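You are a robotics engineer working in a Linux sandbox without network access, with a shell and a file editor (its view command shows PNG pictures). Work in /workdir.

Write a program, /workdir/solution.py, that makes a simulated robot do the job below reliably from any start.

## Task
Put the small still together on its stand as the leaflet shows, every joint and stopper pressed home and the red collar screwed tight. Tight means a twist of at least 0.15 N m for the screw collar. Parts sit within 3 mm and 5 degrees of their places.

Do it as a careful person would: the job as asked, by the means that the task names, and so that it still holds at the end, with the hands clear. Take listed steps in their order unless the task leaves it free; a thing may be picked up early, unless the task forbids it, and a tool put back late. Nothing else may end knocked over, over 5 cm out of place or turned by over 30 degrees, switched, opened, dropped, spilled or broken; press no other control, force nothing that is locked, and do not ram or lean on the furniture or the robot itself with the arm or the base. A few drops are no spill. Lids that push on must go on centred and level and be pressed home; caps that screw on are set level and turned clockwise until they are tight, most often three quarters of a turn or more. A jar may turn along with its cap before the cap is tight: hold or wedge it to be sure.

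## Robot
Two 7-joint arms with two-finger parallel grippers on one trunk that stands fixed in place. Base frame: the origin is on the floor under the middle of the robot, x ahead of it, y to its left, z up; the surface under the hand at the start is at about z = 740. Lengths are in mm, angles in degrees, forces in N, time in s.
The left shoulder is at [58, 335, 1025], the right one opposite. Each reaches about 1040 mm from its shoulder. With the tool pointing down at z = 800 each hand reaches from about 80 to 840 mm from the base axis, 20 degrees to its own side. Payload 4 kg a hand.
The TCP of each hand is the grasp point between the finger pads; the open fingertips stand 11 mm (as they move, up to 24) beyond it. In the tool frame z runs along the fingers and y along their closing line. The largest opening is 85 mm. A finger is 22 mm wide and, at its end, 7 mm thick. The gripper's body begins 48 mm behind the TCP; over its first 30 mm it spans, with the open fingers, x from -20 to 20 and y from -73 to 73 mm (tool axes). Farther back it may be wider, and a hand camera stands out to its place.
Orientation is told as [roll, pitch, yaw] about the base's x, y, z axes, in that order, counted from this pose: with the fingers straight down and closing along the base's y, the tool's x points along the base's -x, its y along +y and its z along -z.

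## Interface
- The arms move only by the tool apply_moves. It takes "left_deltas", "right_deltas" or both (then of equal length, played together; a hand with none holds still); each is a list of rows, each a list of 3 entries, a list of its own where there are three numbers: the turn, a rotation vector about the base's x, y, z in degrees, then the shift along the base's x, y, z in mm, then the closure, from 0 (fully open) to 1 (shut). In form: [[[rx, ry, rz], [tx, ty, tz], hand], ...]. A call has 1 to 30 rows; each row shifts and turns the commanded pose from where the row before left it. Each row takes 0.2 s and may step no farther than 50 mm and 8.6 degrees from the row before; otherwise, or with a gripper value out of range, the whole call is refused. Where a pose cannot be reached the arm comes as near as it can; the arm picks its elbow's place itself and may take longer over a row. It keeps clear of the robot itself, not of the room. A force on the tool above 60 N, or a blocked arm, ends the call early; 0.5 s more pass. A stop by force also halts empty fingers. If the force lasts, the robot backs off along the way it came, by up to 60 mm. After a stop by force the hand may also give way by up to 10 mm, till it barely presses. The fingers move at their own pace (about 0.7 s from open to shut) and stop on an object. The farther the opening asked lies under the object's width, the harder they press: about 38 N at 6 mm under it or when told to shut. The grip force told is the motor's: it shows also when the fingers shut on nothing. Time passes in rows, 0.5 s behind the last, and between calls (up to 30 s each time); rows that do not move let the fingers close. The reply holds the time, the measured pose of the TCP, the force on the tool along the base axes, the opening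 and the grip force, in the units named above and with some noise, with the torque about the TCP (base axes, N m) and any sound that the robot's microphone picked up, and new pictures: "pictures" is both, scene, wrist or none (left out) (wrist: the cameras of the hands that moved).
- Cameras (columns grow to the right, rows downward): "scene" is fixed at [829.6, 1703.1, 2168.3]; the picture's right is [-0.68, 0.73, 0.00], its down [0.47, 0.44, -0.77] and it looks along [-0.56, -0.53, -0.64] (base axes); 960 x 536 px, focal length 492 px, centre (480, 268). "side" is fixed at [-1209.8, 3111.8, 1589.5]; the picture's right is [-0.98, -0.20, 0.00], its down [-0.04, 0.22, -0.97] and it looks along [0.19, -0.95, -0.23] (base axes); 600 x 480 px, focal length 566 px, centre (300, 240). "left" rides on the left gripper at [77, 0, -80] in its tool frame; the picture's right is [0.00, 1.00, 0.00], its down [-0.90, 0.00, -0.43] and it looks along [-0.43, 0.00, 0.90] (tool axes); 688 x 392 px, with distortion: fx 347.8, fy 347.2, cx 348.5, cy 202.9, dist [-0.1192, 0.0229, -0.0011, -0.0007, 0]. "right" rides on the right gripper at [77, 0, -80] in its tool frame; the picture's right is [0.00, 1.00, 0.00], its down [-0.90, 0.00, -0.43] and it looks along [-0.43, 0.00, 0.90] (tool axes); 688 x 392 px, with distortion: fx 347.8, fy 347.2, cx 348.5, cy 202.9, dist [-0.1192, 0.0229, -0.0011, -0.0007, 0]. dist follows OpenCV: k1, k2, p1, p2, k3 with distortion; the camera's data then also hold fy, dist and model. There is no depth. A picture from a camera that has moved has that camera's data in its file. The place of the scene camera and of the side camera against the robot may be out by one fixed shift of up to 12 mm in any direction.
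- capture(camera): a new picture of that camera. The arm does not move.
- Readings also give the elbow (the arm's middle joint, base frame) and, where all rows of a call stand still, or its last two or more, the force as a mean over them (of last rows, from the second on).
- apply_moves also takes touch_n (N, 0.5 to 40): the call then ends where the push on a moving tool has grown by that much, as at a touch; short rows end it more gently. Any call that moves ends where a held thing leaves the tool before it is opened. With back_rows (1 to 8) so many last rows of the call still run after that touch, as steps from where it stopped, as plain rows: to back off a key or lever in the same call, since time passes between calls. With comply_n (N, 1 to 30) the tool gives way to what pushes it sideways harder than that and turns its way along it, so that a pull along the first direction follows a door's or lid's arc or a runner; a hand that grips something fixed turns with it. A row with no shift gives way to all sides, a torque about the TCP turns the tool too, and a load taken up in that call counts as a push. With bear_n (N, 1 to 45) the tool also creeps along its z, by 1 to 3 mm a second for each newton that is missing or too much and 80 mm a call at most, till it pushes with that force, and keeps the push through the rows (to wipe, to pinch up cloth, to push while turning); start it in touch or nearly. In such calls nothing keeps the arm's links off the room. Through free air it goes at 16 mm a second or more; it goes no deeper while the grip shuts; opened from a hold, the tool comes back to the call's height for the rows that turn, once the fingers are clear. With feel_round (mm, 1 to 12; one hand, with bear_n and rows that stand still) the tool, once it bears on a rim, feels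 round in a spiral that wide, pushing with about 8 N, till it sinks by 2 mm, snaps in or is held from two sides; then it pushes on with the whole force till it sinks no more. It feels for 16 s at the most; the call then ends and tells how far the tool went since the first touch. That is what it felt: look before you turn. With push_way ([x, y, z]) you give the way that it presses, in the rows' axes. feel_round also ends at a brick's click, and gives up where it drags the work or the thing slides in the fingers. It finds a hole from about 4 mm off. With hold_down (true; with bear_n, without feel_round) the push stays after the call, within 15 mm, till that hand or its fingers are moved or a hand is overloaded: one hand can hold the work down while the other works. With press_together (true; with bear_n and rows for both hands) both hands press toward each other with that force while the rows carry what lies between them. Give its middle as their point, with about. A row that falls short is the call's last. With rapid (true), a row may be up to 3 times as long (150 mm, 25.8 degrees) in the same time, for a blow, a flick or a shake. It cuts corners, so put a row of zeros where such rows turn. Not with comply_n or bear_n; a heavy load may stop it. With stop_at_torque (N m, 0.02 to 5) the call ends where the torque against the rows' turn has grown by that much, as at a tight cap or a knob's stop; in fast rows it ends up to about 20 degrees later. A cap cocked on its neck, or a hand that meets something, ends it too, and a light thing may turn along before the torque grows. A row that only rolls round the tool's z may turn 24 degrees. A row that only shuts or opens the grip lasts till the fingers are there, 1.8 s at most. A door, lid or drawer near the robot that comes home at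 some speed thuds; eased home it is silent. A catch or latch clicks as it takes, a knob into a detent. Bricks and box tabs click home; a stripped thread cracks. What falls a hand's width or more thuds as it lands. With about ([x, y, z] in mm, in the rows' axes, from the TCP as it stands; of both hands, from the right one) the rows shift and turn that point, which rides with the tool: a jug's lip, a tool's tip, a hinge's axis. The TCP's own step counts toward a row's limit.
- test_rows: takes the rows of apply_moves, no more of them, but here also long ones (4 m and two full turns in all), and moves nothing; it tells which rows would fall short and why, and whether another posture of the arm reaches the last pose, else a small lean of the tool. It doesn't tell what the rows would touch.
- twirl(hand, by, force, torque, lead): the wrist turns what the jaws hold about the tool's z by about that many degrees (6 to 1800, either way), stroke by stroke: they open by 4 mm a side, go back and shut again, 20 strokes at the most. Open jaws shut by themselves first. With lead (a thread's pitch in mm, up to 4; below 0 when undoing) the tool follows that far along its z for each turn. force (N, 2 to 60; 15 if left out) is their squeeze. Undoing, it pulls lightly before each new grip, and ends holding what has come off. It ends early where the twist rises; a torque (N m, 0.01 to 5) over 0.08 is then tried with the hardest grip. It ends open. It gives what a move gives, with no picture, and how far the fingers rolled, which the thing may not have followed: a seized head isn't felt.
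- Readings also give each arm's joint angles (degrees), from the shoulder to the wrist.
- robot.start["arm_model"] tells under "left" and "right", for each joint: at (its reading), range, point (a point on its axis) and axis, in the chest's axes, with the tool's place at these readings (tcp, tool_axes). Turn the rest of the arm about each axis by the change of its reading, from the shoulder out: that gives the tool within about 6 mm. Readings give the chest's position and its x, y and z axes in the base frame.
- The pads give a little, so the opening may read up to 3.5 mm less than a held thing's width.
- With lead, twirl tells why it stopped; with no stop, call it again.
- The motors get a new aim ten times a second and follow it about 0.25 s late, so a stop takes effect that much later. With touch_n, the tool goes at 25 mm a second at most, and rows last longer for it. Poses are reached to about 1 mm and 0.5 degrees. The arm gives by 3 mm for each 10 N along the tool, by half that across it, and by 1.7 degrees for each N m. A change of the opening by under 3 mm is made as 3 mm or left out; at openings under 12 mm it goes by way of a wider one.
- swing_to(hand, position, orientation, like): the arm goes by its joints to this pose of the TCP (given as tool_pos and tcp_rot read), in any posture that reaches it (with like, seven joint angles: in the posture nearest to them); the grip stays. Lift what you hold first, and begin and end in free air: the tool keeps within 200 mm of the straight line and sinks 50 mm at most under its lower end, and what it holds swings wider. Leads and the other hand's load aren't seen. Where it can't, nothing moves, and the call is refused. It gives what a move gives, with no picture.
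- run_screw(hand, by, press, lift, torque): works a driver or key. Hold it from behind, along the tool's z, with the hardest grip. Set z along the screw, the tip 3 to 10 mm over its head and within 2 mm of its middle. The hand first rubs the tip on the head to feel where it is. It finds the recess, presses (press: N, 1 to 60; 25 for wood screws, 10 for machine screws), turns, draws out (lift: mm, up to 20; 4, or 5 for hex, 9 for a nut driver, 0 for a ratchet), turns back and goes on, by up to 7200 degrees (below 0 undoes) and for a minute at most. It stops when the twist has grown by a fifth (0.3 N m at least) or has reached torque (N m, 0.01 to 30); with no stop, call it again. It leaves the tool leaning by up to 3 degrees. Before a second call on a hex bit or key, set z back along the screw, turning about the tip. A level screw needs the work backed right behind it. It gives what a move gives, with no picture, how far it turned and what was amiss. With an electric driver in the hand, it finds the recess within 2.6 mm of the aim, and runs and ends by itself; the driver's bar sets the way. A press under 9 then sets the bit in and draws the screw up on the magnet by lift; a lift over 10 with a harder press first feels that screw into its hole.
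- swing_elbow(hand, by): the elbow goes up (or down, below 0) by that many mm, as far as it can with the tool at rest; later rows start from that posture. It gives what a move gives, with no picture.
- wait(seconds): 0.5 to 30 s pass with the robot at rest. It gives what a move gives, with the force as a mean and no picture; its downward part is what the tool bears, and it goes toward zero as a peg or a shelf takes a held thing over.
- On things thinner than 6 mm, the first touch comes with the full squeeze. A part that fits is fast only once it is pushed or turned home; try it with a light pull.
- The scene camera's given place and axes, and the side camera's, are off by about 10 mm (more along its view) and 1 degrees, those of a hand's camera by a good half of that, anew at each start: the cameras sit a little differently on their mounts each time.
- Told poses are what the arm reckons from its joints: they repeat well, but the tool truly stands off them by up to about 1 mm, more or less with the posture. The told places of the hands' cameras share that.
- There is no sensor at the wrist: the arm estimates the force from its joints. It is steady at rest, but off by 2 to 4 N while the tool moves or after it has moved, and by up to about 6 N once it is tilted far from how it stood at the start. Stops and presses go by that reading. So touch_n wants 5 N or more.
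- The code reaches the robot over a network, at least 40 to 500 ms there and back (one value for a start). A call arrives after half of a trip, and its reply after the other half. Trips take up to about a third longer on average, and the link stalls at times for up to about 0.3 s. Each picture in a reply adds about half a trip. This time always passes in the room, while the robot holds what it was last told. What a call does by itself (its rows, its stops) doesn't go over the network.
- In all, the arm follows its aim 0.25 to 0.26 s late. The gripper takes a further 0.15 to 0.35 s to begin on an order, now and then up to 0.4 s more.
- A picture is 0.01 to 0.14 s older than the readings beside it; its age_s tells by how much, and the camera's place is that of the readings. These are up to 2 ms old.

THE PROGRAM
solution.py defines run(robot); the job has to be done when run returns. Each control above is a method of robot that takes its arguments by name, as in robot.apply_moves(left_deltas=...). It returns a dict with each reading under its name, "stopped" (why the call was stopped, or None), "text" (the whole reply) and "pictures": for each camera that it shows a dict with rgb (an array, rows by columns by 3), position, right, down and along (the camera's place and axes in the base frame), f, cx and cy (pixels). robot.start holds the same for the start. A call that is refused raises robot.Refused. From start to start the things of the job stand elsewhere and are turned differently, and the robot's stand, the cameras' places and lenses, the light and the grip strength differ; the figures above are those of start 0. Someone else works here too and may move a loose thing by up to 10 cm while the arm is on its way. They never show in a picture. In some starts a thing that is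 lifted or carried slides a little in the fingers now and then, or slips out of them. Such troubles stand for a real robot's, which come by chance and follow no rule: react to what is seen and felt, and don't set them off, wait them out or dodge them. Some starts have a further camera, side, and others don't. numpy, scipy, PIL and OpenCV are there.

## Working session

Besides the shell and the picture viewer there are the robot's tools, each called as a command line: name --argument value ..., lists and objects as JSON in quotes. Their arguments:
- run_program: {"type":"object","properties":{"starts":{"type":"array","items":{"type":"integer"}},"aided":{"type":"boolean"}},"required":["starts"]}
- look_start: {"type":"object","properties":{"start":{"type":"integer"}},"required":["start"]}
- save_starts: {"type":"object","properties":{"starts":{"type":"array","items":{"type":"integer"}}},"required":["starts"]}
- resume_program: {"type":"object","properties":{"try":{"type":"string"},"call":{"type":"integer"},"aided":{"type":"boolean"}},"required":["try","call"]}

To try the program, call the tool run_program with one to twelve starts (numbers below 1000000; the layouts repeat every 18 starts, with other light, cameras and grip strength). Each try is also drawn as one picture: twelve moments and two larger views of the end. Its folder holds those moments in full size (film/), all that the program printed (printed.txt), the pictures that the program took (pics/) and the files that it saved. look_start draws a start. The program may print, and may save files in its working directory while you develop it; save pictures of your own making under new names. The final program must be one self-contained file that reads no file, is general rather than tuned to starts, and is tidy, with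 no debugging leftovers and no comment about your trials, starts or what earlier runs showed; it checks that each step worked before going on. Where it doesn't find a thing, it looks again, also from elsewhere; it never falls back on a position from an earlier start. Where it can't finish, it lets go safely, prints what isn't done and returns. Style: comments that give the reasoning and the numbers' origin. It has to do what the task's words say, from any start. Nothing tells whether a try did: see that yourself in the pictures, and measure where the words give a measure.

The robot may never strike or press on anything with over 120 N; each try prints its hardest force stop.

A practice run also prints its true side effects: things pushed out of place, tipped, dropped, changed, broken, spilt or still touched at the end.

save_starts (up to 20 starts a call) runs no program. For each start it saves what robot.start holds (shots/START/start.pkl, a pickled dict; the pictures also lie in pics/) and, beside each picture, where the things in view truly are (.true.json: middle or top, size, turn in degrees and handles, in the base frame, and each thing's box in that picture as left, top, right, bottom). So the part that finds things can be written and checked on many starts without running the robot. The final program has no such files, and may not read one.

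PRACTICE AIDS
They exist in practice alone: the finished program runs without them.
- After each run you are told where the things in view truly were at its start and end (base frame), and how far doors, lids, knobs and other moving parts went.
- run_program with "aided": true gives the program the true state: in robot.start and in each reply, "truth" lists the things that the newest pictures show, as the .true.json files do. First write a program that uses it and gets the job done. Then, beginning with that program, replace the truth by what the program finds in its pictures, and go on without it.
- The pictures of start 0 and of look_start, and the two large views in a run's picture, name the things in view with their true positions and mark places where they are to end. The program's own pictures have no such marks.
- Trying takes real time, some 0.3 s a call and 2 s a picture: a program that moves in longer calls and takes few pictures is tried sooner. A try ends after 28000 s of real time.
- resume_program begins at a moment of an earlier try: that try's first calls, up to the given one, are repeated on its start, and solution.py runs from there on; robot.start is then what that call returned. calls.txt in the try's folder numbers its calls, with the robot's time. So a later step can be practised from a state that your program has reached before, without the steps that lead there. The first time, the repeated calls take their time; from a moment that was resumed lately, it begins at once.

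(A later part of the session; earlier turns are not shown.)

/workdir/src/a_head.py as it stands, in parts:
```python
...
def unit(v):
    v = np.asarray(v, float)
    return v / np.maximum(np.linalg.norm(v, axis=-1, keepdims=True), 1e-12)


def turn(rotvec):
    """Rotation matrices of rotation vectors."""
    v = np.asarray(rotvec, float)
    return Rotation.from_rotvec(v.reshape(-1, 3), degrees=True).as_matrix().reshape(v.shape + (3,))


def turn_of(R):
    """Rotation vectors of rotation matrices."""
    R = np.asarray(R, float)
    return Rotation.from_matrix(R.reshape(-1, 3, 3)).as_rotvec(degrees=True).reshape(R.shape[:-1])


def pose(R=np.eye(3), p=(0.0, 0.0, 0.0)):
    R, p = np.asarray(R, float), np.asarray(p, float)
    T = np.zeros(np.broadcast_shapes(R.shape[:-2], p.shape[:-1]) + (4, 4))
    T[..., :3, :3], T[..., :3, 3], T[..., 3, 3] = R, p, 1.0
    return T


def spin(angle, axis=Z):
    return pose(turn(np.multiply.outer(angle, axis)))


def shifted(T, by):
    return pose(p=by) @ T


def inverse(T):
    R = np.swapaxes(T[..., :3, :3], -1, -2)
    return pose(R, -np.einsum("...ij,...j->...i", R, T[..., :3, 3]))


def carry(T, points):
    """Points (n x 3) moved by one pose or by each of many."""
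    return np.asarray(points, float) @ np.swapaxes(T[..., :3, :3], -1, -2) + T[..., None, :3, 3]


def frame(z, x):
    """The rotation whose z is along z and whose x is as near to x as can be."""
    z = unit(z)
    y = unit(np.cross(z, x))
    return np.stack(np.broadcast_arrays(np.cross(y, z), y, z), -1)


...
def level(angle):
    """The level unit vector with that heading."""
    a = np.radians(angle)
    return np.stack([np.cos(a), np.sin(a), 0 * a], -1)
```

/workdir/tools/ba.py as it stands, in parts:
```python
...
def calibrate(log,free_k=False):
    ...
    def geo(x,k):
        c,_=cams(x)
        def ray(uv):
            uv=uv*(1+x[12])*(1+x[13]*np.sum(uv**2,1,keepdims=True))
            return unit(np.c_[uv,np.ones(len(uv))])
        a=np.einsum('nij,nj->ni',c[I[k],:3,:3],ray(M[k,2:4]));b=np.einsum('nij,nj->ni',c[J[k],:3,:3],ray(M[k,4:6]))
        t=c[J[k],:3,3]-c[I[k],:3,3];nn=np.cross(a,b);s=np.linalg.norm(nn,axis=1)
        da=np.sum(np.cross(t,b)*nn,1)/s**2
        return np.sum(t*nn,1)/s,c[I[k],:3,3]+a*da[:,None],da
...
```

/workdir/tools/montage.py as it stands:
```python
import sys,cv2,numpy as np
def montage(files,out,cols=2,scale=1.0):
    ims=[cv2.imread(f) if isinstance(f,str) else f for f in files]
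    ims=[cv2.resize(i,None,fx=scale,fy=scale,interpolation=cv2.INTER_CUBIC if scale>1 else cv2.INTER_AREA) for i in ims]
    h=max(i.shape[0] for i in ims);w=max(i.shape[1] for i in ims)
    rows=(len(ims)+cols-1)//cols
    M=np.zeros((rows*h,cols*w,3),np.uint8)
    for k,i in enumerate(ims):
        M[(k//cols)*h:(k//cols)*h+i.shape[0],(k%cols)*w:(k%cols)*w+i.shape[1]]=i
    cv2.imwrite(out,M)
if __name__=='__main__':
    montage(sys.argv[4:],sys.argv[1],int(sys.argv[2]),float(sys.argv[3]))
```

View /workdir/tmp/m1.png

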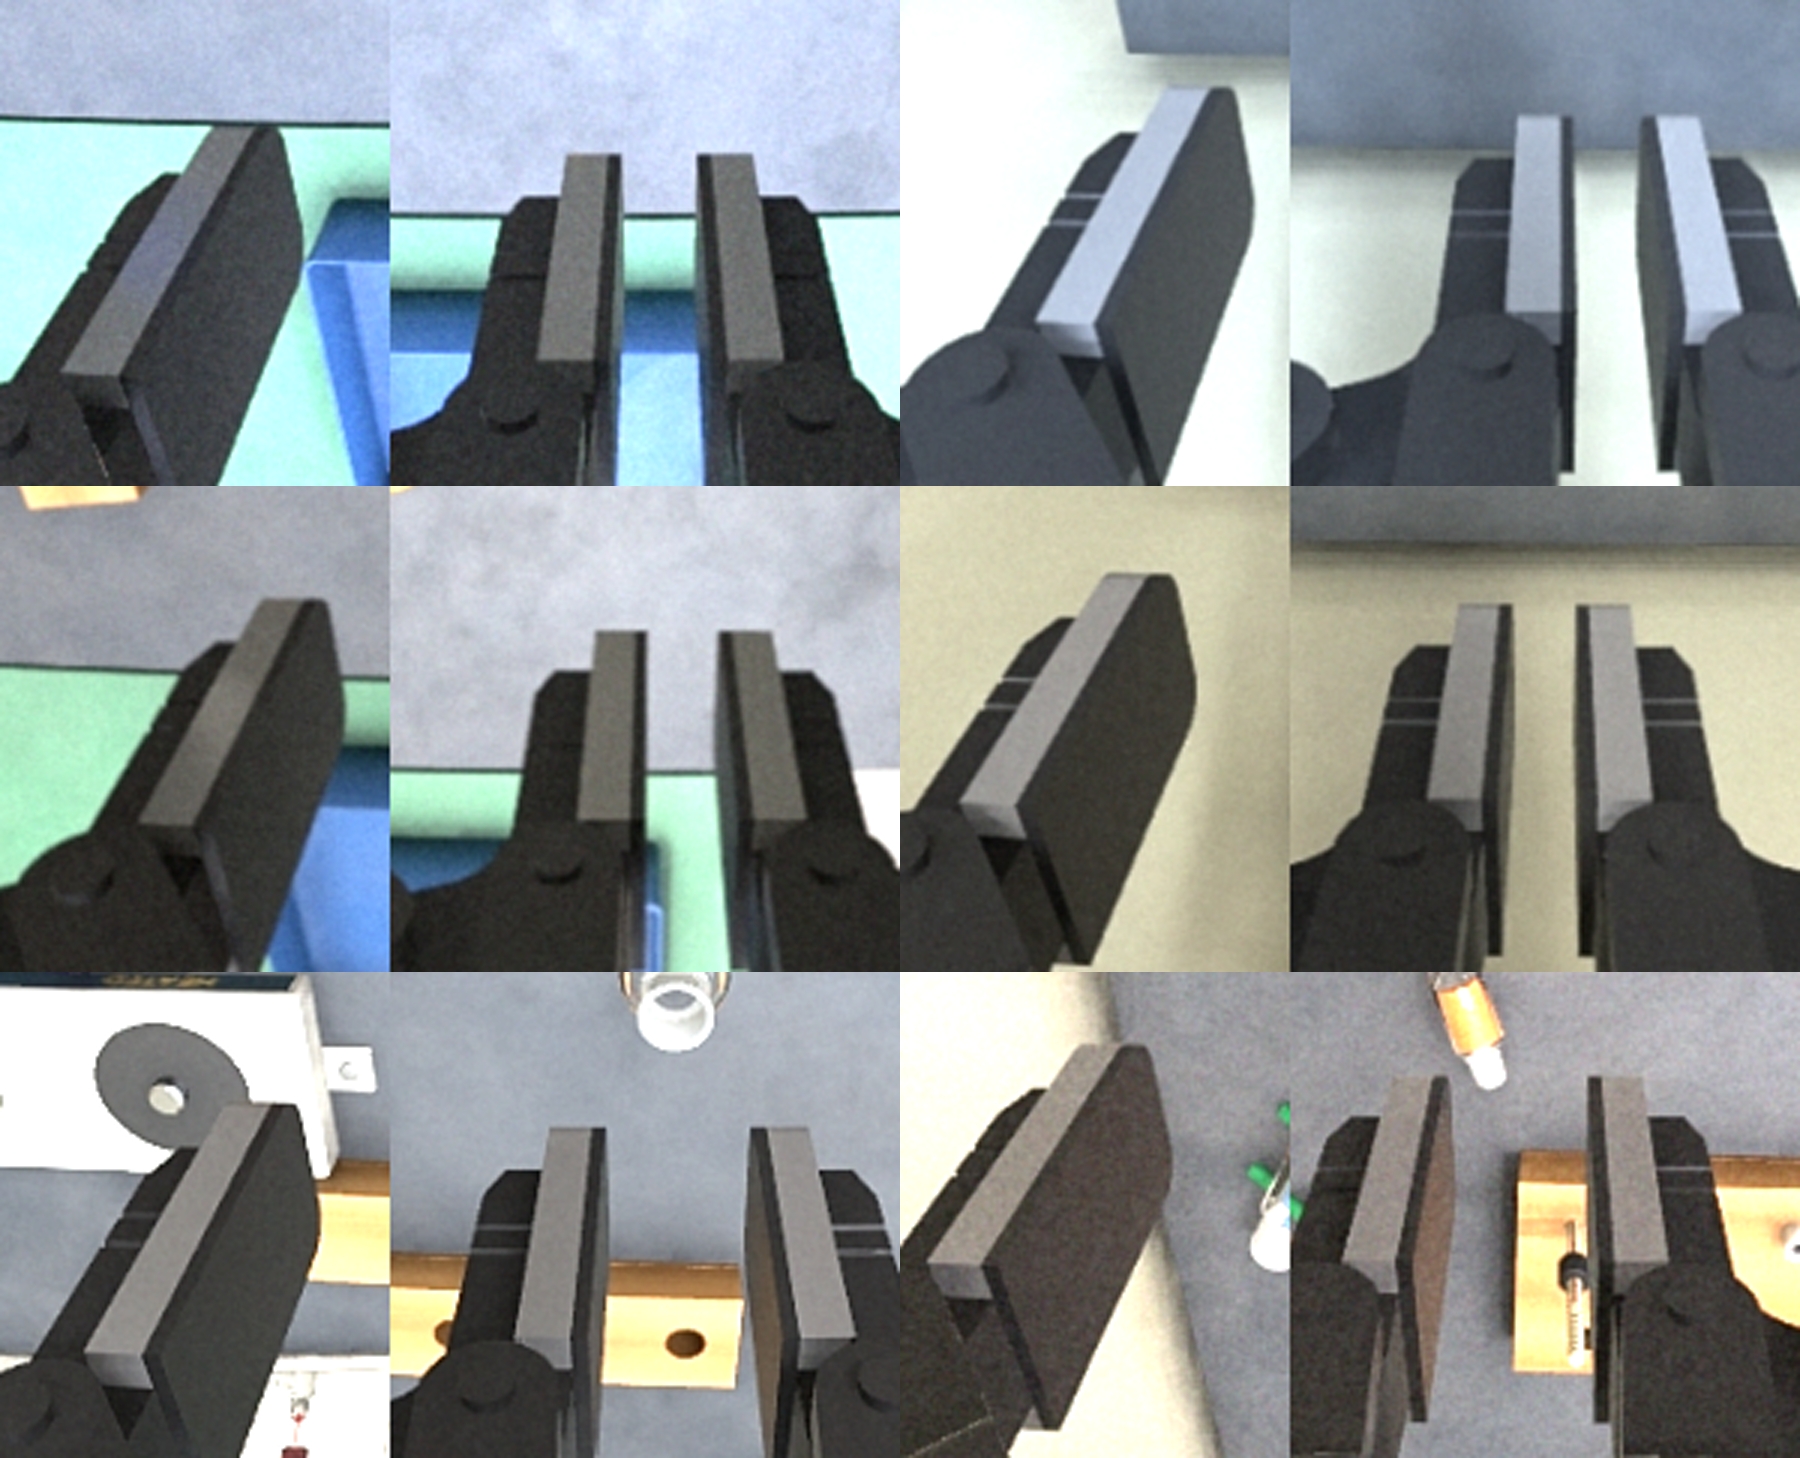

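```bash
cd /workdir && cat > tmp/k.py <<'E'
import pickle,sys,numpy as np,cv2,glob
sys.path.insert(0,'tools');sys.path.insert(0,'src')
from a_head import *
np.set_printoptions(precision=2,suppress=True,linewidth=170)
out=[]
for f in ['runs/006_start1/log.pkl','runs/006_start2/log.pkl','runs/006_start3/log.pkl']:
    log,T=pickle.load(open(f,'rb'))
    out.append([e['pic']['position']-carry(e['T'],[[77,0,-80]])[0] for e in log])
for i,e in enumerate(log):
    if e['side']=='right': print(e['side'],e['tag'],*[o[i] for o in out],e['T'][:3,3],e['pic']['position'])
E
python tmp/k.py; sed -n 1,12p runs/006_start3/calls.txt | cut -c1-250
```

```text
right start [-0.1 -0.8 -0.7] [-0.96 -0.57 -0.87] [ 0.1 -0.8 -0.4] [ 503.9 -297.9  996.7] [ 427.  -298.7 1076.3]
right survey [ 0.34 -0.88 -0.56] [-0.97 -0.5  -0.62] [ 0.03 -0.7  -0.52] [ 395.  -130.2 1044.1] [ 429.9 -130.7 1149. ]
right survey [-0.13 -0.7  -0.63] [-1.34 -0.42 -0.59] [-0.12 -0.96 -0.93] [ 605.1 -129.9 1045. ] [ 640.4 -131.4 1149.3]
right survey [ 0.27 -0.78  0.17] [-1.34 -0.84 -1.49] [-0.34 -0.76 -0.29] [ 795.3 -150.3 1044.4] [ 830.2 -151.2 1149.4]
right survey [-0.04 -0.68 -0.49] [-0.94 -0.36 -1.19] [-0.26 -0.9  -0.56] [ 795.2 -369.1 1044.2] [ 830. -370. 1149.]
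right survey [ 0.16 -0.62 -0.69] [-1.06 -0.3  -1.16] [ 0.04 -1.1  -0.76] [ 604.8 -370.1 1044.4] [ 639.9 -371.2 1149. ]
right survey [ 0.16 -0.8  -0.79] [-1.34 -0.6  -0.49] [-0.14 -1.02 -0.69] [ 395.  -370.1 1044.4] [ 430.1 -371.4 1149. ]
right stand [ 0.47 -1.04 -0.64] [-0.93 -0.94 -0.94] [ 0.19 -1.37 -0.76] [508.9  40.2 915.9] [ 525.9   38.8 1024.9]
right stand [ 0.49 -0.62 -0.79] [-1.14 -0.86 -0.88] [ 0.27 -0.95 -0.71] [522.3  23.  920. ] [ 499.3  -45.1 1004.6]
right stand [ 0.26 -0.79 -0.75] [-0.97 -0.38 -0.62] [ 0.25 -1.14 -0.8 ] [502.9 -16.1 902.1] [ 466.8    1.1 1004.6]
right stand [ 0.09 -1.03 -0.59] [-1.11 -0.76 -0.89] [-0.01 -1.92 -1.39] [564.4  40.5 929.2] [ 503.1   38.9 1020.4]
right stand [ 0.28 -0.87 -0.74] [-1.02 -0.53 -0.91] [ 0.18 -0.89 -1.04] [498.   39.8 911.4] [403.7  38.8 968.7]
right fingers [ 0.18 -0.93 -0.63] [-1.06 -0.43 -0.57] [ 0.24 -0.92 -0.57] [ 400.5 -339.9 1049.6] [ 323.6 -341.1 1128.9]
right fingers [ 0.18 -0.93 -0.63] [-1.06 -0.43 -0.57] [ 0.24 -0.92 -0.57] [ 400.5 -339.9 1049.6] [ 323.6 -341.1 1128.9]
right fingers [ 0.18 -0.93 -0.63] [-1.06 -0.43 -0.57] [ 0.24 -0.92 -0.57] [ 400.5 -339.9 1049.6] [ 323.6 -341.1 1128.9]
1 0.2 s capture
2 4.6 s swing_to
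3 8.8 s swing_to
4 13.1 s swing_to
5 13.3 s capture
6 16.7 s swing_to
7 16.9 s capture
8 20.0 s swing_to
9 20.2 s capture
10 22.3 s swing_to
11 22.5 s capture
12 25.5 s swing_to
```

```bash
cd /workdir && cat > src/c_shapes.py <<'E'


# ---------------------------------------------------------------- solids and shapes

class Solids:
    """Boxes and cylinders (round about their z), each with a pose and three half sizes."""

    def __init__(self, T=np.zeros((0, 4, 4)), half=np.zeros((0, 3)), round_=np.zeros(0, bool)):
        self.T, self.half, self.round = T, half, round_

    @staticmethod
    def box(low, high):
        low, high = np.array(low, float), np.array(high, float)
        return Solids(pose(p=(low + high) / 2)[None], np.abs(high - low)[None] / 2, np.array([False]))

    @staticmethod
    def cylinder(a, b, r):
        a, b = np.array(a, float), np.array(b, float)
        T = pose(frame(b - a, [0.8, 0.6, 0.01]), (a + b) / 2)
        return Solids(T[None], np.array([[r, r, np.linalg.norm(b - a) / 2]]), np.array([True]))

    @staticmethod
    def union(many):
        many = [Solids(), *many]
        return Solids(*(np.concatenate([getattr(s, key) for s in many]) for key in ("T", "half", "round")))

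    def at(self, T):
        return Solids(T @ self.T, self.half, self.round)

    def each(self, keep):
        return Solids(self.T[keep], self.half[keep], self.round[keep])

    def distance(self, points, far=1e4):
        """Signed distance from each point to the nearest solid, counted up to far."""
        flat = np.reshape(points, (-1, 3))
        best = np.full(len(flat), float(far))
        if len(flat):
            spread = np.einsum("mij,mj->mi", np.abs(self.T[:, :3, :3]), self.half) + far
            near = (self.T[:, :3, 3] + spread > flat.min(0)) & (self.T[:, :3, 3] - spread < flat.max(0))
            for m in np.flatnonzero(near.all(1)):
                x, y, z = np.abs(self.T[m, :3, :3].T @ (flat - self.T[m, :3, 3]).T)
                hx, hy, hz = self.half[m]
                over = [np.sqrt(x * x + y * y) - hx, z - hz] if self.round[m] else [x - hx, y - hy, z - hz]
                outside = np.sqrt(sum(np.maximum(o, 0) ** 2 for o in over))
                best = np.minimum(best, outside + np.minimum(np.maximum.reduce(over), 0))
        return best.reshape(np.shape(points)[:-1])

    def cross(self, a, b, grow=0.0):
        """Whether the straight line from each a to its b runs through a solid."""
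        hit = np.zeros(np.broadcast_shapes(np.shape(a), np.shape(b))[:-1], bool)
        for T, half, round_ in zip(self.T, self.half + grow, self.round):
            p, d = (a - T[:3, 3]) @ T[:3, :3], (b - a) @ T[:3, :3] + 1e-9
            first, last = -p / d - half / np.abs(d), -p / d + half / np.abs(d)
            first, last = np.maximum(first.max(-1), 0), np.minimum(last.min(-1), 1)
            inside = first < last
            if round_:
                nearest = np.clip(-np.sum((p * d)[..., :2], -1) / np.sum((d * d)[..., :2], -1), first, last)
                inside &= np.linalg.norm((p + nearest[..., None] * d)[..., :2], axis=-1) < half[0]
            hit |= inside
        return hit


# A colour is the red, green and blue of the thing against those of the grey table, in logarithms and
# without their mean; white and black have no hue.
HUES = {"blue": (-0.6, -0.1, 0.7), "yellow": (0.5, 0.3, -0.8), "brown": (0.7, 0.0, -0.7), "red": (0.8, -0.4, -0.4),
        "green": (-0.7, 0.7, 0.0), "purple": (0.2, -0.8, 0.6), "copper": (0.75, -0.1, -0.65)}
COLOURS = [*HUES, "white", "black"]
# The mix of the three channels in which the edge of such a colour falls off most clearly.
MIXES = {**HUES, "white": (0.58, 0.58, 0.58), "black": (-0.58, -0.58, -0.58)}


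@dataclass
class Rod:
    """A round piece of a part from a to b, in the part's frame; without a colour it is clear glass.
    rim is the colour in which its top face stands out, bore the radius of the hole in that face."""
    a: np.ndarray
    b: np.ndarray
    ra: float
    rb: float
    colour: str = None
    rim: str = None
    bore: float = 0.0


def rod(z0, z1, r, colour=None, x=0.0, foot=None, **top):
    """An upright rod; foot is its lower radius where it tapers."""
    return Rod(np.array([x, 0.0, z0]), np.array([x, 0.0, z1]), foot or r, r, colour, **top)


def tube(a, b, r, colour=None):
    return Rod(np.array(a, float), np.array(b, float), r, r, colour)


class Shape:
    """What is known of a rigid thing: its solids, the edges that a camera can see on it, and probes
    (points that show a known colour from every side)."""

    def __init__(self, rods=(), boxes=()):
        self.rods, self.corners, self.flanks, self.probes = rods, [], [], []
        each = [Solids.cylinder(r.a, r.b, max(r.ra, r.rb)) for r in rods]
        self.solids = Solids.union([*each, *boxes])
        self.opaque = Solids.union([*(Solids.cylinder(r.a, r.b, min(r.ra, r.rb)) for r in rods if r.colour), *boxes])
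        self.hull = np.zeros((0, 3))
        for r, solid in zip(rods, each):
            R, length = solid.T[0, :3, :3], 2 * solid.half[0, 2]
            around = level(np.arange(0, 360, 15)) @ R.T
            self.hull = np.concatenate([self.hull, r.a + r.ra * around, r.b + r.rb * around])
            if r.colour:
                self.circle(r.a, -R[:, 2], r.ra, r.colour, False)
                self.circle(r.b, R[:, 2], r.rb, r.colour, False)
                count = max(2, min(10, round(length / 3)))
                for t, side in itertools.product((np.arange(count) + 0.75) / (count + 0.5), (1, -1)):
                    self.flanks.append([*(r.a + t * (r.b - r.a)), *R[:, 2], r.ra + t * (r.rb - r.ra),
                                        (r.rb - r.ra) / length, side, COLOURS.index(r.colour)])
                for end, radius in ((r.b - 2 * R[:, 2], r.rb), (r.a + 2 * R[:, 2], r.ra)):
                    self.probes += [(end + (radius - 2) * v, r.colour) for v in around[::6]]
            elif r.rim:
                self.circle(r.b, R[:, 2], r.rb, r.rim, True)
                self.probes += [(r.b + (r.rb + r.bore) / 2 * v, r.rim) for v in around[::3]]
            if r.bore and r.rim:
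                self.circle(r.b, R[:, 2], -r.bore, r.rim, True)
        self.middle = (self.hull.min(0) + self.hull.max(0)) / 2 if len(rods) else np.zeros(3)

    def corner(self, point, face, side, colour, crease):
        """A point on the edge between two faces with these normals. A crease shows whenever its face
        does; any other edge shows only as part of the outline."""
        self.corners.append([*point, *face, *side, crease, COLOURS.index(colour)])

    def circle(self, centre, face, radius, colour, crease):
        """A radius below zero makes it the edge of a hole."""
        count = 4 * max(2, min(8, round(abs(radius) / 2.2)))
        for v in level((np.arange(count) + 0.5) * 360 / count) @ frame(face, [0.8, 0.6, 0.01]).T:
            self.corner(centre + abs(radius) * v, face, np.sign(radius) * v, colour, crease)

    def line(self, a, b, face, side, colour, count=8, crease=True):
        for point in np.linspace(a, b, count):
            self.corner(point, face, side, colour, crease)

    def slab(self, half_x, half_y, z, colour):
        """The four edges of a level top face."""
        for sx, sy in ((1, 0), (-1, 0), (0, 1), (0, -1)):
            middle, run = np.array([sx * half_x, sy * half_y, z]), np.array([sy * (half_x - 6), sx * (half_y - 6), 0])
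            self.line(middle - run, middle + run, Z, (sx, sy, 0), colour, round(np.linalg.norm(run) / 6))
        self.probes += [((sx * (half_x - 5), sy * (half_y - 5), z), colour)
                        for sx, sy in itertools.product((-1, 1), (-1, -0.5, 0, 0.5, 1))]

    def outline(self, eye):
        """For each eye (n x 3, in the shape's frame): the edge points, the way out of the shape across
        the line of sight at each, whether it shows, and its colour."""
        eye = eye[:, None]
        c = np.array(self.corners).reshape(-1, 11)
        point, face, side, crease = c[:, :3], c[:, 3:6], c[:, 6:9], c[:, 9] > 0
        sight = unit(eye - point)
        on_face, on_side = np.sum(sight * face, -1), np.sum(sight * side, -1)
        shows = np.where(crease, on_face > 0.25, on_face * on_side < 0)
        way = unit(np.abs(on_face)[..., None] * side - (np.sign(on_face) * on_side)[..., None] * face)

        f = np.array(self.flanks).reshape(-1, 10)
        centre, axis, radius, slope, hand = f[:, :3], f[:, 3:6], f[:, 6:7], f[:, 7:8], f[:, 8:9]
        height = np.sum((eye - centre) * axis, -1, keepdims=True)
        toward = eye - centre - height * axis
        cos = (radius + slope * height) / (np.linalg.norm(toward, axis=-1, keepdims=True) + 1e-9)
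        out = cos * unit(toward) + hand * np.sqrt(np.maximum(1 - cos ** 2, 0)) * np.cross(axis, unit(toward))

        points = np.concatenate([np.broadcast_to(point, way.shape), centre + radius * out], 1)
        ways = np.concatenate([way, unit(out - slope * axis)], 1)
        shows = np.concatenate([shows, np.abs(cos[..., 0]) < 0.9], 1)
        # An outline with more of the same thing right behind it has no contrast.
        behind = np.concatenate([np.where(crease, 0.0, 40.0), np.full(len(f), 40.0)])[:, None]
        shows &= ~self.opaque.cross(points + 0.3 * ways - behind * unit(eye - points), eye, grow=-0.3)
        return points, ways, shows, np.concatenate([c[:, 10], f[:, 9]]).astype(int)
E
cat > src/d_things.py <<'E'


# ---------------------------------------------------------------- the things of the job
# Sizes are measured on the parts. A part's frame has its origin at the middle of its lower end and
# its z upward as it sits in the still; x points to its side branch, where it has one.

def cone(z=0.0, x=0.0):
    return rod(z, z + 21, 9.2, "white", x, foot=8.0)


def socket(top, x=0.0, length=21.0, r=12.0):
    return rod(top - length, top, r, "white", x, bore=r - 2.5)


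SPAN = 120.0  # between the two pegs, and so between the bridge's legs
PARTS = {
    "heating block": Shape([rod(0, 40, 28.5, rim="white", bore=22)]),
    "cork mat": Shape([rod(0, 8, 29, "brown", rim="brown", bore=8.5)]),
    "flask": Shape([rod(0, 52, 20), rod(52, 61, 16), socket(82)]),
    "cooling block": Shape([rod(0, 38, 26, "blue", rim="white", bore=17.5)]),
    "column": Shape([cone(), rod(21, 28, 16.5), rod(28, 130, 11.5), socket(151)]),
    "receiver": Shape([rod(0, 44, 16), socket(68)]),
    "gauze": Shape([rod(0, 88, 7, "copper")]),
    "adaptor": Shape([cone(), rod(21, 40, 12), socket(61), tube((10, 0, 28), (44, 0, 28), 5),
                      rod(22, 39, 10, x=44), socket(55, x=44, length=16, r=10.5)]),
    "sleeve": Shape([rod(0, 65, 22, "yellow", rim="white", bore=14)]),
    "condenser": Shape([cone(), rod(21, 88, 16), socket(109)]),
    "drying tube": Shape([rod(0, 16, 7.2, "white", foot=6.3), rod(16, 55, 11), rod(19, 50, 9.8, "brown"), rod(55, 69, 9)]),
    "bridge": Shape([cone(), rod(21, 40, 12), socket(60), tube((10, 0, 29), (110, 0, 49), 6),
                     cone(6, SPAN), rod(27, 67, 12, x=SPAN), rod(67, 80, 9, x=SPAN)]),
    "plug": Shape([rod(0, 10, 5, "green"), rod(10, 22, 9, "green")]),
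    "bush": Shape([rod(0, 14, 6.5, "white", rim="white", bore=3.5)]),
    "stopper": Shape([rod(0, 17, 7, "purple", foot=6), rod(17, 31, 11.3, "purple")]),
    "collar": Shape([rod(0, 21, 12.7, "red", rim="white", bore=4.3)]),
    "thermometer": Shape([rod(0, 46, 3), rod(46, 56, 7, "black"), rod(56, 104, 3, "white")]),
}

# The stand and the racks have their origin on the table under their middle and their length along y.
STAND_TOP, RACK_TOP = 22.0, 26.0
STAND = Shape(boxes=[Solids.box((-50, -120, 0), (50, 120, STAND_TOP)), Solids.box((-12, -140, 0), (12, 140, 9))])
STAND.slab(50, 120, STAND_TOP, "white")
STAND.circle(np.array([0, SPAN / 2, STAND_TOP]), Z, -34, "white", True)
STAND.probes += [((25 * s, SPAN / 2, STAND_TOP), "not white") for s in (1, -1)]


def rack(half_x, half_y):
    shape = Shape(boxes=[Solids.box((-half_x, -half_y, 0), (half_x, half_y, RACK_TOP))])
    shape.slab(half_x, half_y, RACK_TOP, "brown")
    shape.probes += [((s * (half_x + 15), y, RACK_TOP), "not brown") for s in (1, -1) for y in (-80, 80)]
    return shape


LONG_RACK, WIDE_RACK = rack(28, 140), rack(58, 125)

# The leaflet's origin is the middle of its lower edge; it leans away from the robot.
LEAN = turn([0, 25, 0])
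LEAFLET = Shape(boxes=[Solids.box((0, -210, 0), (60, 210, 292)).at(pose(LEAN)), Solids.box((40, -210, 0), (195, 210, 80))])
LEAFLET.line((0, -200, 0), (0, 200, 0), -LEAN[:, 0], -LEAN[:, 2], "white", 24)
for _y in (-210, 210):
    LEAFLET.line(LEAN @ (0, _y, 10), LEAN @ (0, _y, 150), -LEAN[:, 0], np.sign(_y) * Y, "white", 10)
LEAFLET.probes += [(LEAN @ (0, y, z), "white") for y in (-204, -100, 0, 100, 204) for z in (6, 60)]
LEAFLET.probes += [((-6, y, 0), "not white") for y in (-190, -100, 0, 100, 190)]
LEAFLET.probes += [((10, y, 20), "not white") for y in (-220, 220)]
FIXTURES = {"stand": STAND, "long rack": LONG_RACK, "wide rack": WIDE_RACK, "leaflet": LEAFLET}


# ---------------------------------------------------------------- the hand

OPEN = 85.0
CAMERA = pose(frame([-0.4305, 0, 0.9026], Y), [77, 0, -80])  # the told place of a hand's camera


def fingertip(gap):
    """How far the fingertips stand beyond the TCP: a 57.5 mm link carries them from 11 to 24 mm."""
    return np.sqrt(57.5 ** 2 - (gap / 2 - 5.5) ** 2) - 33.4


def hand_solids(gap):
    tip, solids = fingertip(gap), []
    for s in (1, -1):
        y = s * gap / 2
        solids += [Solids.box((-11, y, tip - 38), (11, y + s * 7.5, tip)),
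                   Solids.box((-8, y, tip - 50), (8, y + s * 14, tip - 5)),
                   Solids.box((-20, y, tip - 62), (20, y + s * 18, tip - 37)),
                   Solids.box((-14, y, tip - 85), (14, y + s * 32, tip - 42)),
                   Solids.box((-20, s * 8, -80), (20, y + s * 14, tip - 58))]
    return Solids.union([*solids, Solids.cylinder((0, 0, -300), (0, 0, -70), 45)])


def finger_shape(gap):
    """The dark outline of the pads and the light strips on their sides, as the hand's camera sees them."""
    tip, shape = fingertip(gap), Shape()
    for s in (1, -1):
        y = s * gap / 2
        shape.line((-7, y, tip), (7, y, tip), -s * Y, Z, "black", 5)
        shape.line((-11, y, tip - 28), (-11, y, tip - 5), -s * Y, -X, "black", 7)
        shape.line((11, y + s * 1.5, tip - 34), (11, y + s * 1.5, tip - 5), X, -s * Y, "white", 7)
        shape.line((11, y + s * 7.5, tip - 34), (11, y + s * 7.5, tip - 12), X, s * Y, "white", 6)
        shape.line((11, y + s * 3, tip - 37.5), (11, y + s * 6, tip - 37.5), X, -Z, "white", 3)
    return shape
E
cat > src/e_vision.py <<'E'


# ---------------------------------------------------------------- seeing

class View:
    """One picture of a hand's camera. eye is the object that knows how that camera truly sits."""

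    def __init__(self, picture, eye, gap):
        self.rgb, self.eye, self.gap = np.ascontiguousarray(picture["rgb"]), eye, gap
        self.lens = [picture["f"], picture["fy"], picture["cx"], picture["cy"], *picture["dist"]]
        self.told = pose(frame(picture["along"], picture["right"]), picture["position"]) @ inverse(CAMERA)
        self.classes = None

    @property
    def tool(self):
        return shifted(self.told, self.eye.shift)

    @property
    def camera(self):
        return self.tool @ self.eye.mount

    def project(self, points):
        """Pixels of points, whether they lie in the picture, and the size of a pixel there."""
        fx, fy, cx, cy, k1, k2, p1, p2, _ = self.lens
        C = self.camera
        x, y, depth = np.moveaxis((points - C[:3, 3]) @ C[:3, :3], -1, 0)
        x, y = x / np.maximum(depth, 1), y / np.maximum(depth, 1)
        r2 = x * x + y * y
        bulge = 1 + k1 * r2 + k2 * r2 * r2
        u = cx + fx * (x * bulge + 2 * p1 * x * y + p2 * (r2 + 2 * x * x))
        v = cy + fy * (y * bulge + 2 * p2 * x * y + p1 * (r2 + 2 * y * y))
        rows, columns = self.rgb.shape[:2]
        inside = (depth > 30) & (r2 < 2.2) & (u > 3) & (v > 3) & (u < columns - 4) & (v < rows - 4)
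        return np.stack([u, v], -1), inside, depth / fx

    def sample(self, pixels):
        flat = np.clip(pixels, -9, 2000).reshape(-1, pixels.shape[-2], 2).astype(np.float32)
        parts = [cv2.remap(self.rgb, flat[i:i + 30000], None, cv2.INTER_LINEAR, borderMode=cv2.BORDER_REPLICATE)
                 for i in range(0, len(flat), 30000)]
        return np.concatenate(parts).reshape(pixels.shape[:-1] + (3,)).astype(np.float32)

    def cover(self, solids):
        """The mask of the pixels that these solids cover."""
        mask = np.zeros(self.rgb.shape[:2], np.uint8)
        grid = np.array([p for p in itertools.product(np.linspace(-1, 1, 9), repeat=3) if np.sum(np.abs(p) == 1) > 1])
        for T, half in zip(solids.T, solids.half):
            points = carry(T, grid * (half + 1.5))
            local = carry(inverse(self.camera), points)
            pixels = self.project(points[local[:, 2] > 0.4 * np.linalg.norm(local, axis=1)])[0]
            if len(pixels) > 2:
                cv2.fillConvexPoly(mask, cv2.convexHull(np.round(pixels).astype(np.int32)), 1)
        return mask > 0

    def classify(self, table):
        """Gives each pixel one bit for each colour that it may have, judged against the table's grey."""
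        self.blind = self.cover(hand_solids(self.gap).at(self.tool))
        pixels, inside, _ = self.project(table)
        u, v = np.round(pixels[inside]).astype(int).T
        light = np.log(cv2.GaussianBlur(self.rgb, (0, 0), 0.8).astype(np.float32) + 10)
        seen = light[v, u][~self.blind[v, u]]
        if len(seen) > 30:
            # The table is the most common colour there and is darker than the things that cover it.
            self.eye.grey = np.median(seen[seen.sum(1) <= np.percentile(seen.sum(1), 70)], 0)
        light -= self.eye.grey.astype(np.float32)
        bright = light.mean(-1)
        hue = light - bright[..., None]
        strength = np.linalg.norm(hue, axis=-1)
        tests = [hue @ unit(v).astype(np.float32) > np.maximum(0.9 * strength, 0.55 if name == "copper" else 0.25)
                 for name, v in HUES.items()]
        tests += [(bright > 0.25) & (strength < 0.25), (bright < -0.25) & (strength < 0.3)]
        self.classes = sum(test.astype(np.uint16) << bit for bit, test in enumerate(tests))
        self.unknown = np.where(self.blind, 0xFFFF, 0).astype(np.uint16)


class Eye:
    """How a hand's camera truly sits on the tool, and how far that arm stands off its told places."""

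    def __init__(self):
        self.mount, self.shift, self.grey = CAMERA.copy(), np.zeros(3), np.log([110.0, 115.0, 125.0])


MIX = np.array([MIXES[name] for name in COLOURS], np.float32)


def find_edges(shape, T, view, reach, screens=None):
    """Looks for the edges of a shape at each of the poses T within reach pixels of where they should be.
    Gives for each edge point its place, its way out, how far out the edge was found, that finding's
    weight, and whether the point can be seen at all."""
    eye = view.camera[:3, 3]
    points, ways, shows, colours = shape.outline(carry(inverse(T), [eye])[:, 0])
    points, ways = points @ np.swapaxes(T[:, :3, :3], 1, 2) + T[:, None, :3, 3], ways @ np.swapaxes(T[:, :3, :3], 1, 2)
    pixels, inside, size = view.project(points)
    shows &= inside
    if screens is not None:
        shows[shows] = ~screens.cross(points[shows], eye, grow=1.0)
    offset, weight = np.zeros((2,) + shows.shape)
    if shows.any():
        step = view.project(points[shows] + size[shows, None] * ways[shows])[0] - pixels[shows]
        line = view.sample(pixels[shows][:, None] + np.arange(-reach - 2, reach + 3)[:, None] * step[:, None])
        # Dividing by the line's own mean takes out the exposure and the colour cast.
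        line = np.einsum("nsc,nc->ns", line, MIX[np.broadcast_to(colours, shows.shape)[shows]] / (line.mean(1) + 15))
        fall = line[:, :-2] - line[:, 2:]
        peak = (fall[:, 1:-1] >= fall[:, :-2]) & (fall[:, 1:-1] >= fall[:, 2:])
        nearness = np.exp(-0.5 * (np.arange(-reach, reach + 1) / (0.5 + 0.6 * reach)) ** 2)
        best = np.argmax(peak * np.minimum(fall[:, 1:-1], 0.6 + 0.1 * fall[:, 1:-1]) * nearness, 1)
        rows = np.arange(len(best))
        a, b, c = (fall[rows, best + k] for k in range(3))
        offset[shows] = (best - reach + np.clip((c - a) / np.maximum(2 * (2 * b - a - c), 1e-3), -0.5, 0.5)) * size[shows]
        weight[shows] = peak[rows, best] * np.clip((b - 0.08) / 0.2, 0, 1)
    return Edges(points, ways, offset, weight, shows, size)


@dataclass
class Edges:
    points: np.ndarray
    ways: np.ndarray
    offset: np.ndarray
    weight: np.ndarray
    shows: np.ndarray
    size: np.ndarray

    def agreement(self, within):
        """The weights, lowered where an edge lies more than so many pixels off."""
        return self.weight / (1 + (self.offset / (within * self.size)) ** 2) ** 2

    def slopes(self, about):
        """How each offset changes with a turn (in radians) about that point and with a shift."""
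        return np.concatenate([np.cross(self.points - about[..., None, :], self.ways), self.ways], -1)


def nudged(T, step, about):
    R = turn(np.degrees(step[..., :3]))
    return pose(R, step[..., 3:] + about - np.einsum("...ij,...j->...i", R, about)) @ T


def twist(T, T0, point):
    """The turn (in radians) from T0 to T and the shift of a point that rides with them."""
    R = T[..., :3, :3] @ np.swapaxes(T0[..., :3, :3], -1, -2)
    return np.concatenate([np.radians(turn_of(R)), (carry(T, [point]) - carry(T0, [point]))[..., 0, :]], -1)


def doubt(tilt, yaw, across, up):
    """The information matrix of a pose that is unsure by so many degrees and mm."""
    return np.diag(1 / np.array([*np.radians([tilt, tilt, yaw]), across, across, up]) ** 2)


def fit(shape, T, views, sure, screens=None, reaches=(6, 4, 3, 2, 2)):
    """Moves each of the poses T till the shape's edges lie on those of the pictures; sure is the
    information on the poses given. Returns the poses, and for each the count of edge points that
    agree and of those that could be seen."""
    T0, T = T, T.copy()
    hands = [Solids.union([hand_solids(v.gap).at(v.tool), screens or Solids()]) for v in views]
    for i, reach in enumerate((*reaches, 1)):
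        middle = carry(T, [shape.middle])[:, 0]
        A = np.broadcast_to(sure, (len(T), 6, 6)).copy()
        b = -np.einsum("nij,nj->ni", A, twist(T, T0, shape.middle))
        agree, seen = np.zeros((2, len(T)))
        for view, hand in zip(views, hands):
            near = view.project(carry(T, shape.solids.T[:, :3, 3]))[1].any(1)
            if near.any():
                e = find_edges(shape, T[near], view, reach, hand)
                J, w = e.slopes(middle[near]), e.agreement(0.5 + 0.5 * reach) / e.size ** 2
                A[near] += np.swapaxes(J * w[..., None], 1, 2) @ J
                b[near] += np.einsum("npi,np->ni", J, w * e.offset)
                agree[near] += e.agreement(2.0).sum(1)
                seen[near] += e.shows.sum(1)
        if i == len(reaches):
            return T, agree, seen
        # The small damping keeps ways that no edge tells about, such as a round part's roll, from drifting.
        T = nudged(T, np.linalg.solve(A + doubt(10, 10, 5, 5), b[..., None])[..., 0], middle)


class Volume:
    """How well the pictures agree, cell by cell above the table, that a colour is there."""
    CELL = 4.0

    def __init__(self, views, low, high):
        self.views, self.low, self.layers = views, np.array(low, float), {}
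        self.grid = np.stack(np.meshgrid(*(np.arange(a, b, self.CELL) for a, b in zip(low, high)), indexing="ij"), -1)

    def layer(self, colour, height):
        """The score of each cell in the layer with that number, from 0 to 1."""
        if colour.startswith("not "):
            return 1 - self.layer(colour[4:], height)
        if height not in self.layers:
            points = np.dstack([self.grid, np.full(self.grid.shape[:2], height * self.CELL)])
            self.layers[height] = bits = []
            for view in self.views:
                pixels, inside, _ = view.project(points)
                u, v = np.round(pixels[inside]).astype(int).T
                bits.append((inside, view.classes[v, u] & ~view.unknown[v, u], ~view.unknown[v, u]))
        if (colour, height) not in self.layers:
            yes, known = np.zeros((2,) + self.grid.shape[:2], np.float32)
            for inside, classes, told in self.layers[height]:
                yes[inside] += classes >> COLOURS.index(colour) & 1
                known[inside] += told >> COLOURS.index(colour) & 1
            self.layers[colour, height] = cv2.GaussianBlur((yes + 0.1) / (known + 0.3), (3, 3), 0.6)
        return self.layers[colour, height]

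    def guesses(self, shape, rests, yaws, count):
        """The most likely poses of a shape that rests in one of these ways, each with its rest's number."""
        local = np.array([p for p, _ in shape.probes], float)
        found = []
        for number, rest in enumerate(rests):
            heights = np.round(carry(rest, local)[:, 2] / self.CELL).astype(int)
            layers = [self.layer(colour, h) for (_, colour), h in zip(shape.probes, heights)]
            cells = np.argwhere(layers[0] > 0.4)
            turned = spin(yaws) @ rest
            offsets = (carry(turned, local) - carry(turned, local[:1]))[..., :2] / self.CELL
            score = np.zeros((len(cells), len(yaws)), np.float32)
            for layer, offset in zip(layers, np.round(offsets).astype(int).swapaxes(0, 1)):
                i, j = np.moveaxis(cells[:, None] + offset, -1, 0)
                score += layer[np.clip(i, 0, len(layer) - 1), np.clip(j, 0, layer.shape[1] - 1)] / len(layers)
            for k in np.argsort(-score, axis=None)[:30 * count]:
                cell, yaw = divmod(k, len(yaws))
                first = self.low + cells[cell] * self.CELL - carry(turned[yaw], local[:1])[0, :2]
                found.append((score[cell, yaw], shifted(turned[yaw], [*first, 0]), number))
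        kept, marks = [], np.zeros((0, len(shape.solids.T), 3))
        for score, T, number in sorted(found, key=lambda f: -f[0]):
            mark = carry(T, shape.solids.T[:, :3, 3])
            if score > 0.35 and len(kept) < count and np.all(np.linalg.norm(marks - mark, axis=-1).max(-1) > 7):
                kept.append((T, number, score))
                marks = np.concatenate([marks, mark[None]])
        return kept
E
cat > tools/build.py <<'E'
import glob,sys,types
def source(upto='z'):
    return ''.join(open(f).read() for f in sorted(glob.glob('/workdir/src/[a-z]_*.py')) if f.split('/')[-1][0]<=upto)
def load(upto='z'):
    open('/workdir/tmp/lib_%s.py'%upto,'w').write(source(upto))
    sys.path.insert(0,'/workdir/tmp')
    return __import__('lib_'+upto)
E
cat > tools/common.py <<'E'
import os
os.environ['OPENBLAS_NUM_THREADS']='1';os.environ['OMP_NUM_THREADS']='1'
import sys,pickle,glob,time
sys.path.insert(0,'/workdir/tools')
import build
globals().update({k:v for k,v in vars(build.load(os.environ.get('UPTO','z'))).items() if not k.startswith('__')})
from montage import montage
np.set_printoptions(precision=2,suppress=True,linewidth=190)
LOGS={int(f.split('start')[1].split('/')[0]):f for f in glob.glob('/workdir/runs/00[567]*/log.pkl')}
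def overlay(view,items,scale=2,reach=2,box=None,gain=1.0):
    im=np.clip(cv2.resize(view.rgb[...,::-1],None,fx=scale,fy=scale,interpolation=cv2.INTER_CUBIC)*gain,0,255).astype(np.uint8)
    for shape,T in items:
        e=find_edges(shape,T[None],view,reach)
        uv=view.project(e.points[0])[0];a=e.agreement(1.5)[0]
        for p,s,w in zip(uv,e.shows[0],a):
            if s: cv2.circle(im,tuple(np.round(((p+0.5)*scale-0.5)*16).astype(int)),16,(0,255,0) if w>0.5 else (0,0,255),-1,cv2.LINE_AA,4)
    if box is not None:
        c,half,size=box;uv,_,px=view.project(np.array(c,float));h=half/px*scale;uv=(uv+0.5)*scale-0.5;s=size/(2*h)
        im=cv2.warpAffine(im,np.array([[s,0,size/2-s*uv[0]],[0,s,size/2-s*uv[1]]]),(size,size),flags=cv2.INTER_LINEAR)
    return im
def table_points(): return np.array([(x,y,740.) for x in range(250,1060,20) for y in range(-520,600,20)])
E
cat > tmp/k.py <<'E'
import sys;sys.path.insert(0,'tools')
from common import *
pal=dict(blue=(255,80,0),yellow=(0,255,255),brown=(40,110,190),red=(0,0,255),green=(0,255,0),purple=(255,0,200),copper=(0,140,255),white=(255,255,255),black=(0,0,0))
ims=[]
for s,idx in ((1,(2,18)),(5,(1,17,18)),(9,(2,18)),(12,(2,18))):
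    log,T=pickle.load(open(LOGS[s],'rb'))
    for i in idx:
        e=log[i];v=View(e['pic'],Eye(),e['gap']);t=time.time();v.classify(table_points());print(time.time()-t,np.exp(v.eye.grey)-10)
        im=(v.rgb[...,::-1]*0.3+50).astype(np.uint8)
        for b,c in enumerate(COLOURS): im[(v.classes>>b&1)>0]=pal[c]
        im[v.blind]=im[v.blind]//2+60
        ims.append(im)
montage(ims,'tmp/m1.png',3,0.9)
E
python tmp/k.py
```

```text
0.04123854637145996 [ 96.  99. 102.]
0.031042814254760742 [108. 103. 102.]
0.03057265281677246 [86. 87. 91.]
0.031610965728759766 [68. 68. 65.]
0.02860713005065918 [67. 69. 68.]
0.02809906005859375 [107. 112. 119.]
0.02766132354736328 [108. 109. 105.]
0.027509450912475586 [114. 117. 119.]
0.027303695678710938 [111. 114. 106.]
```

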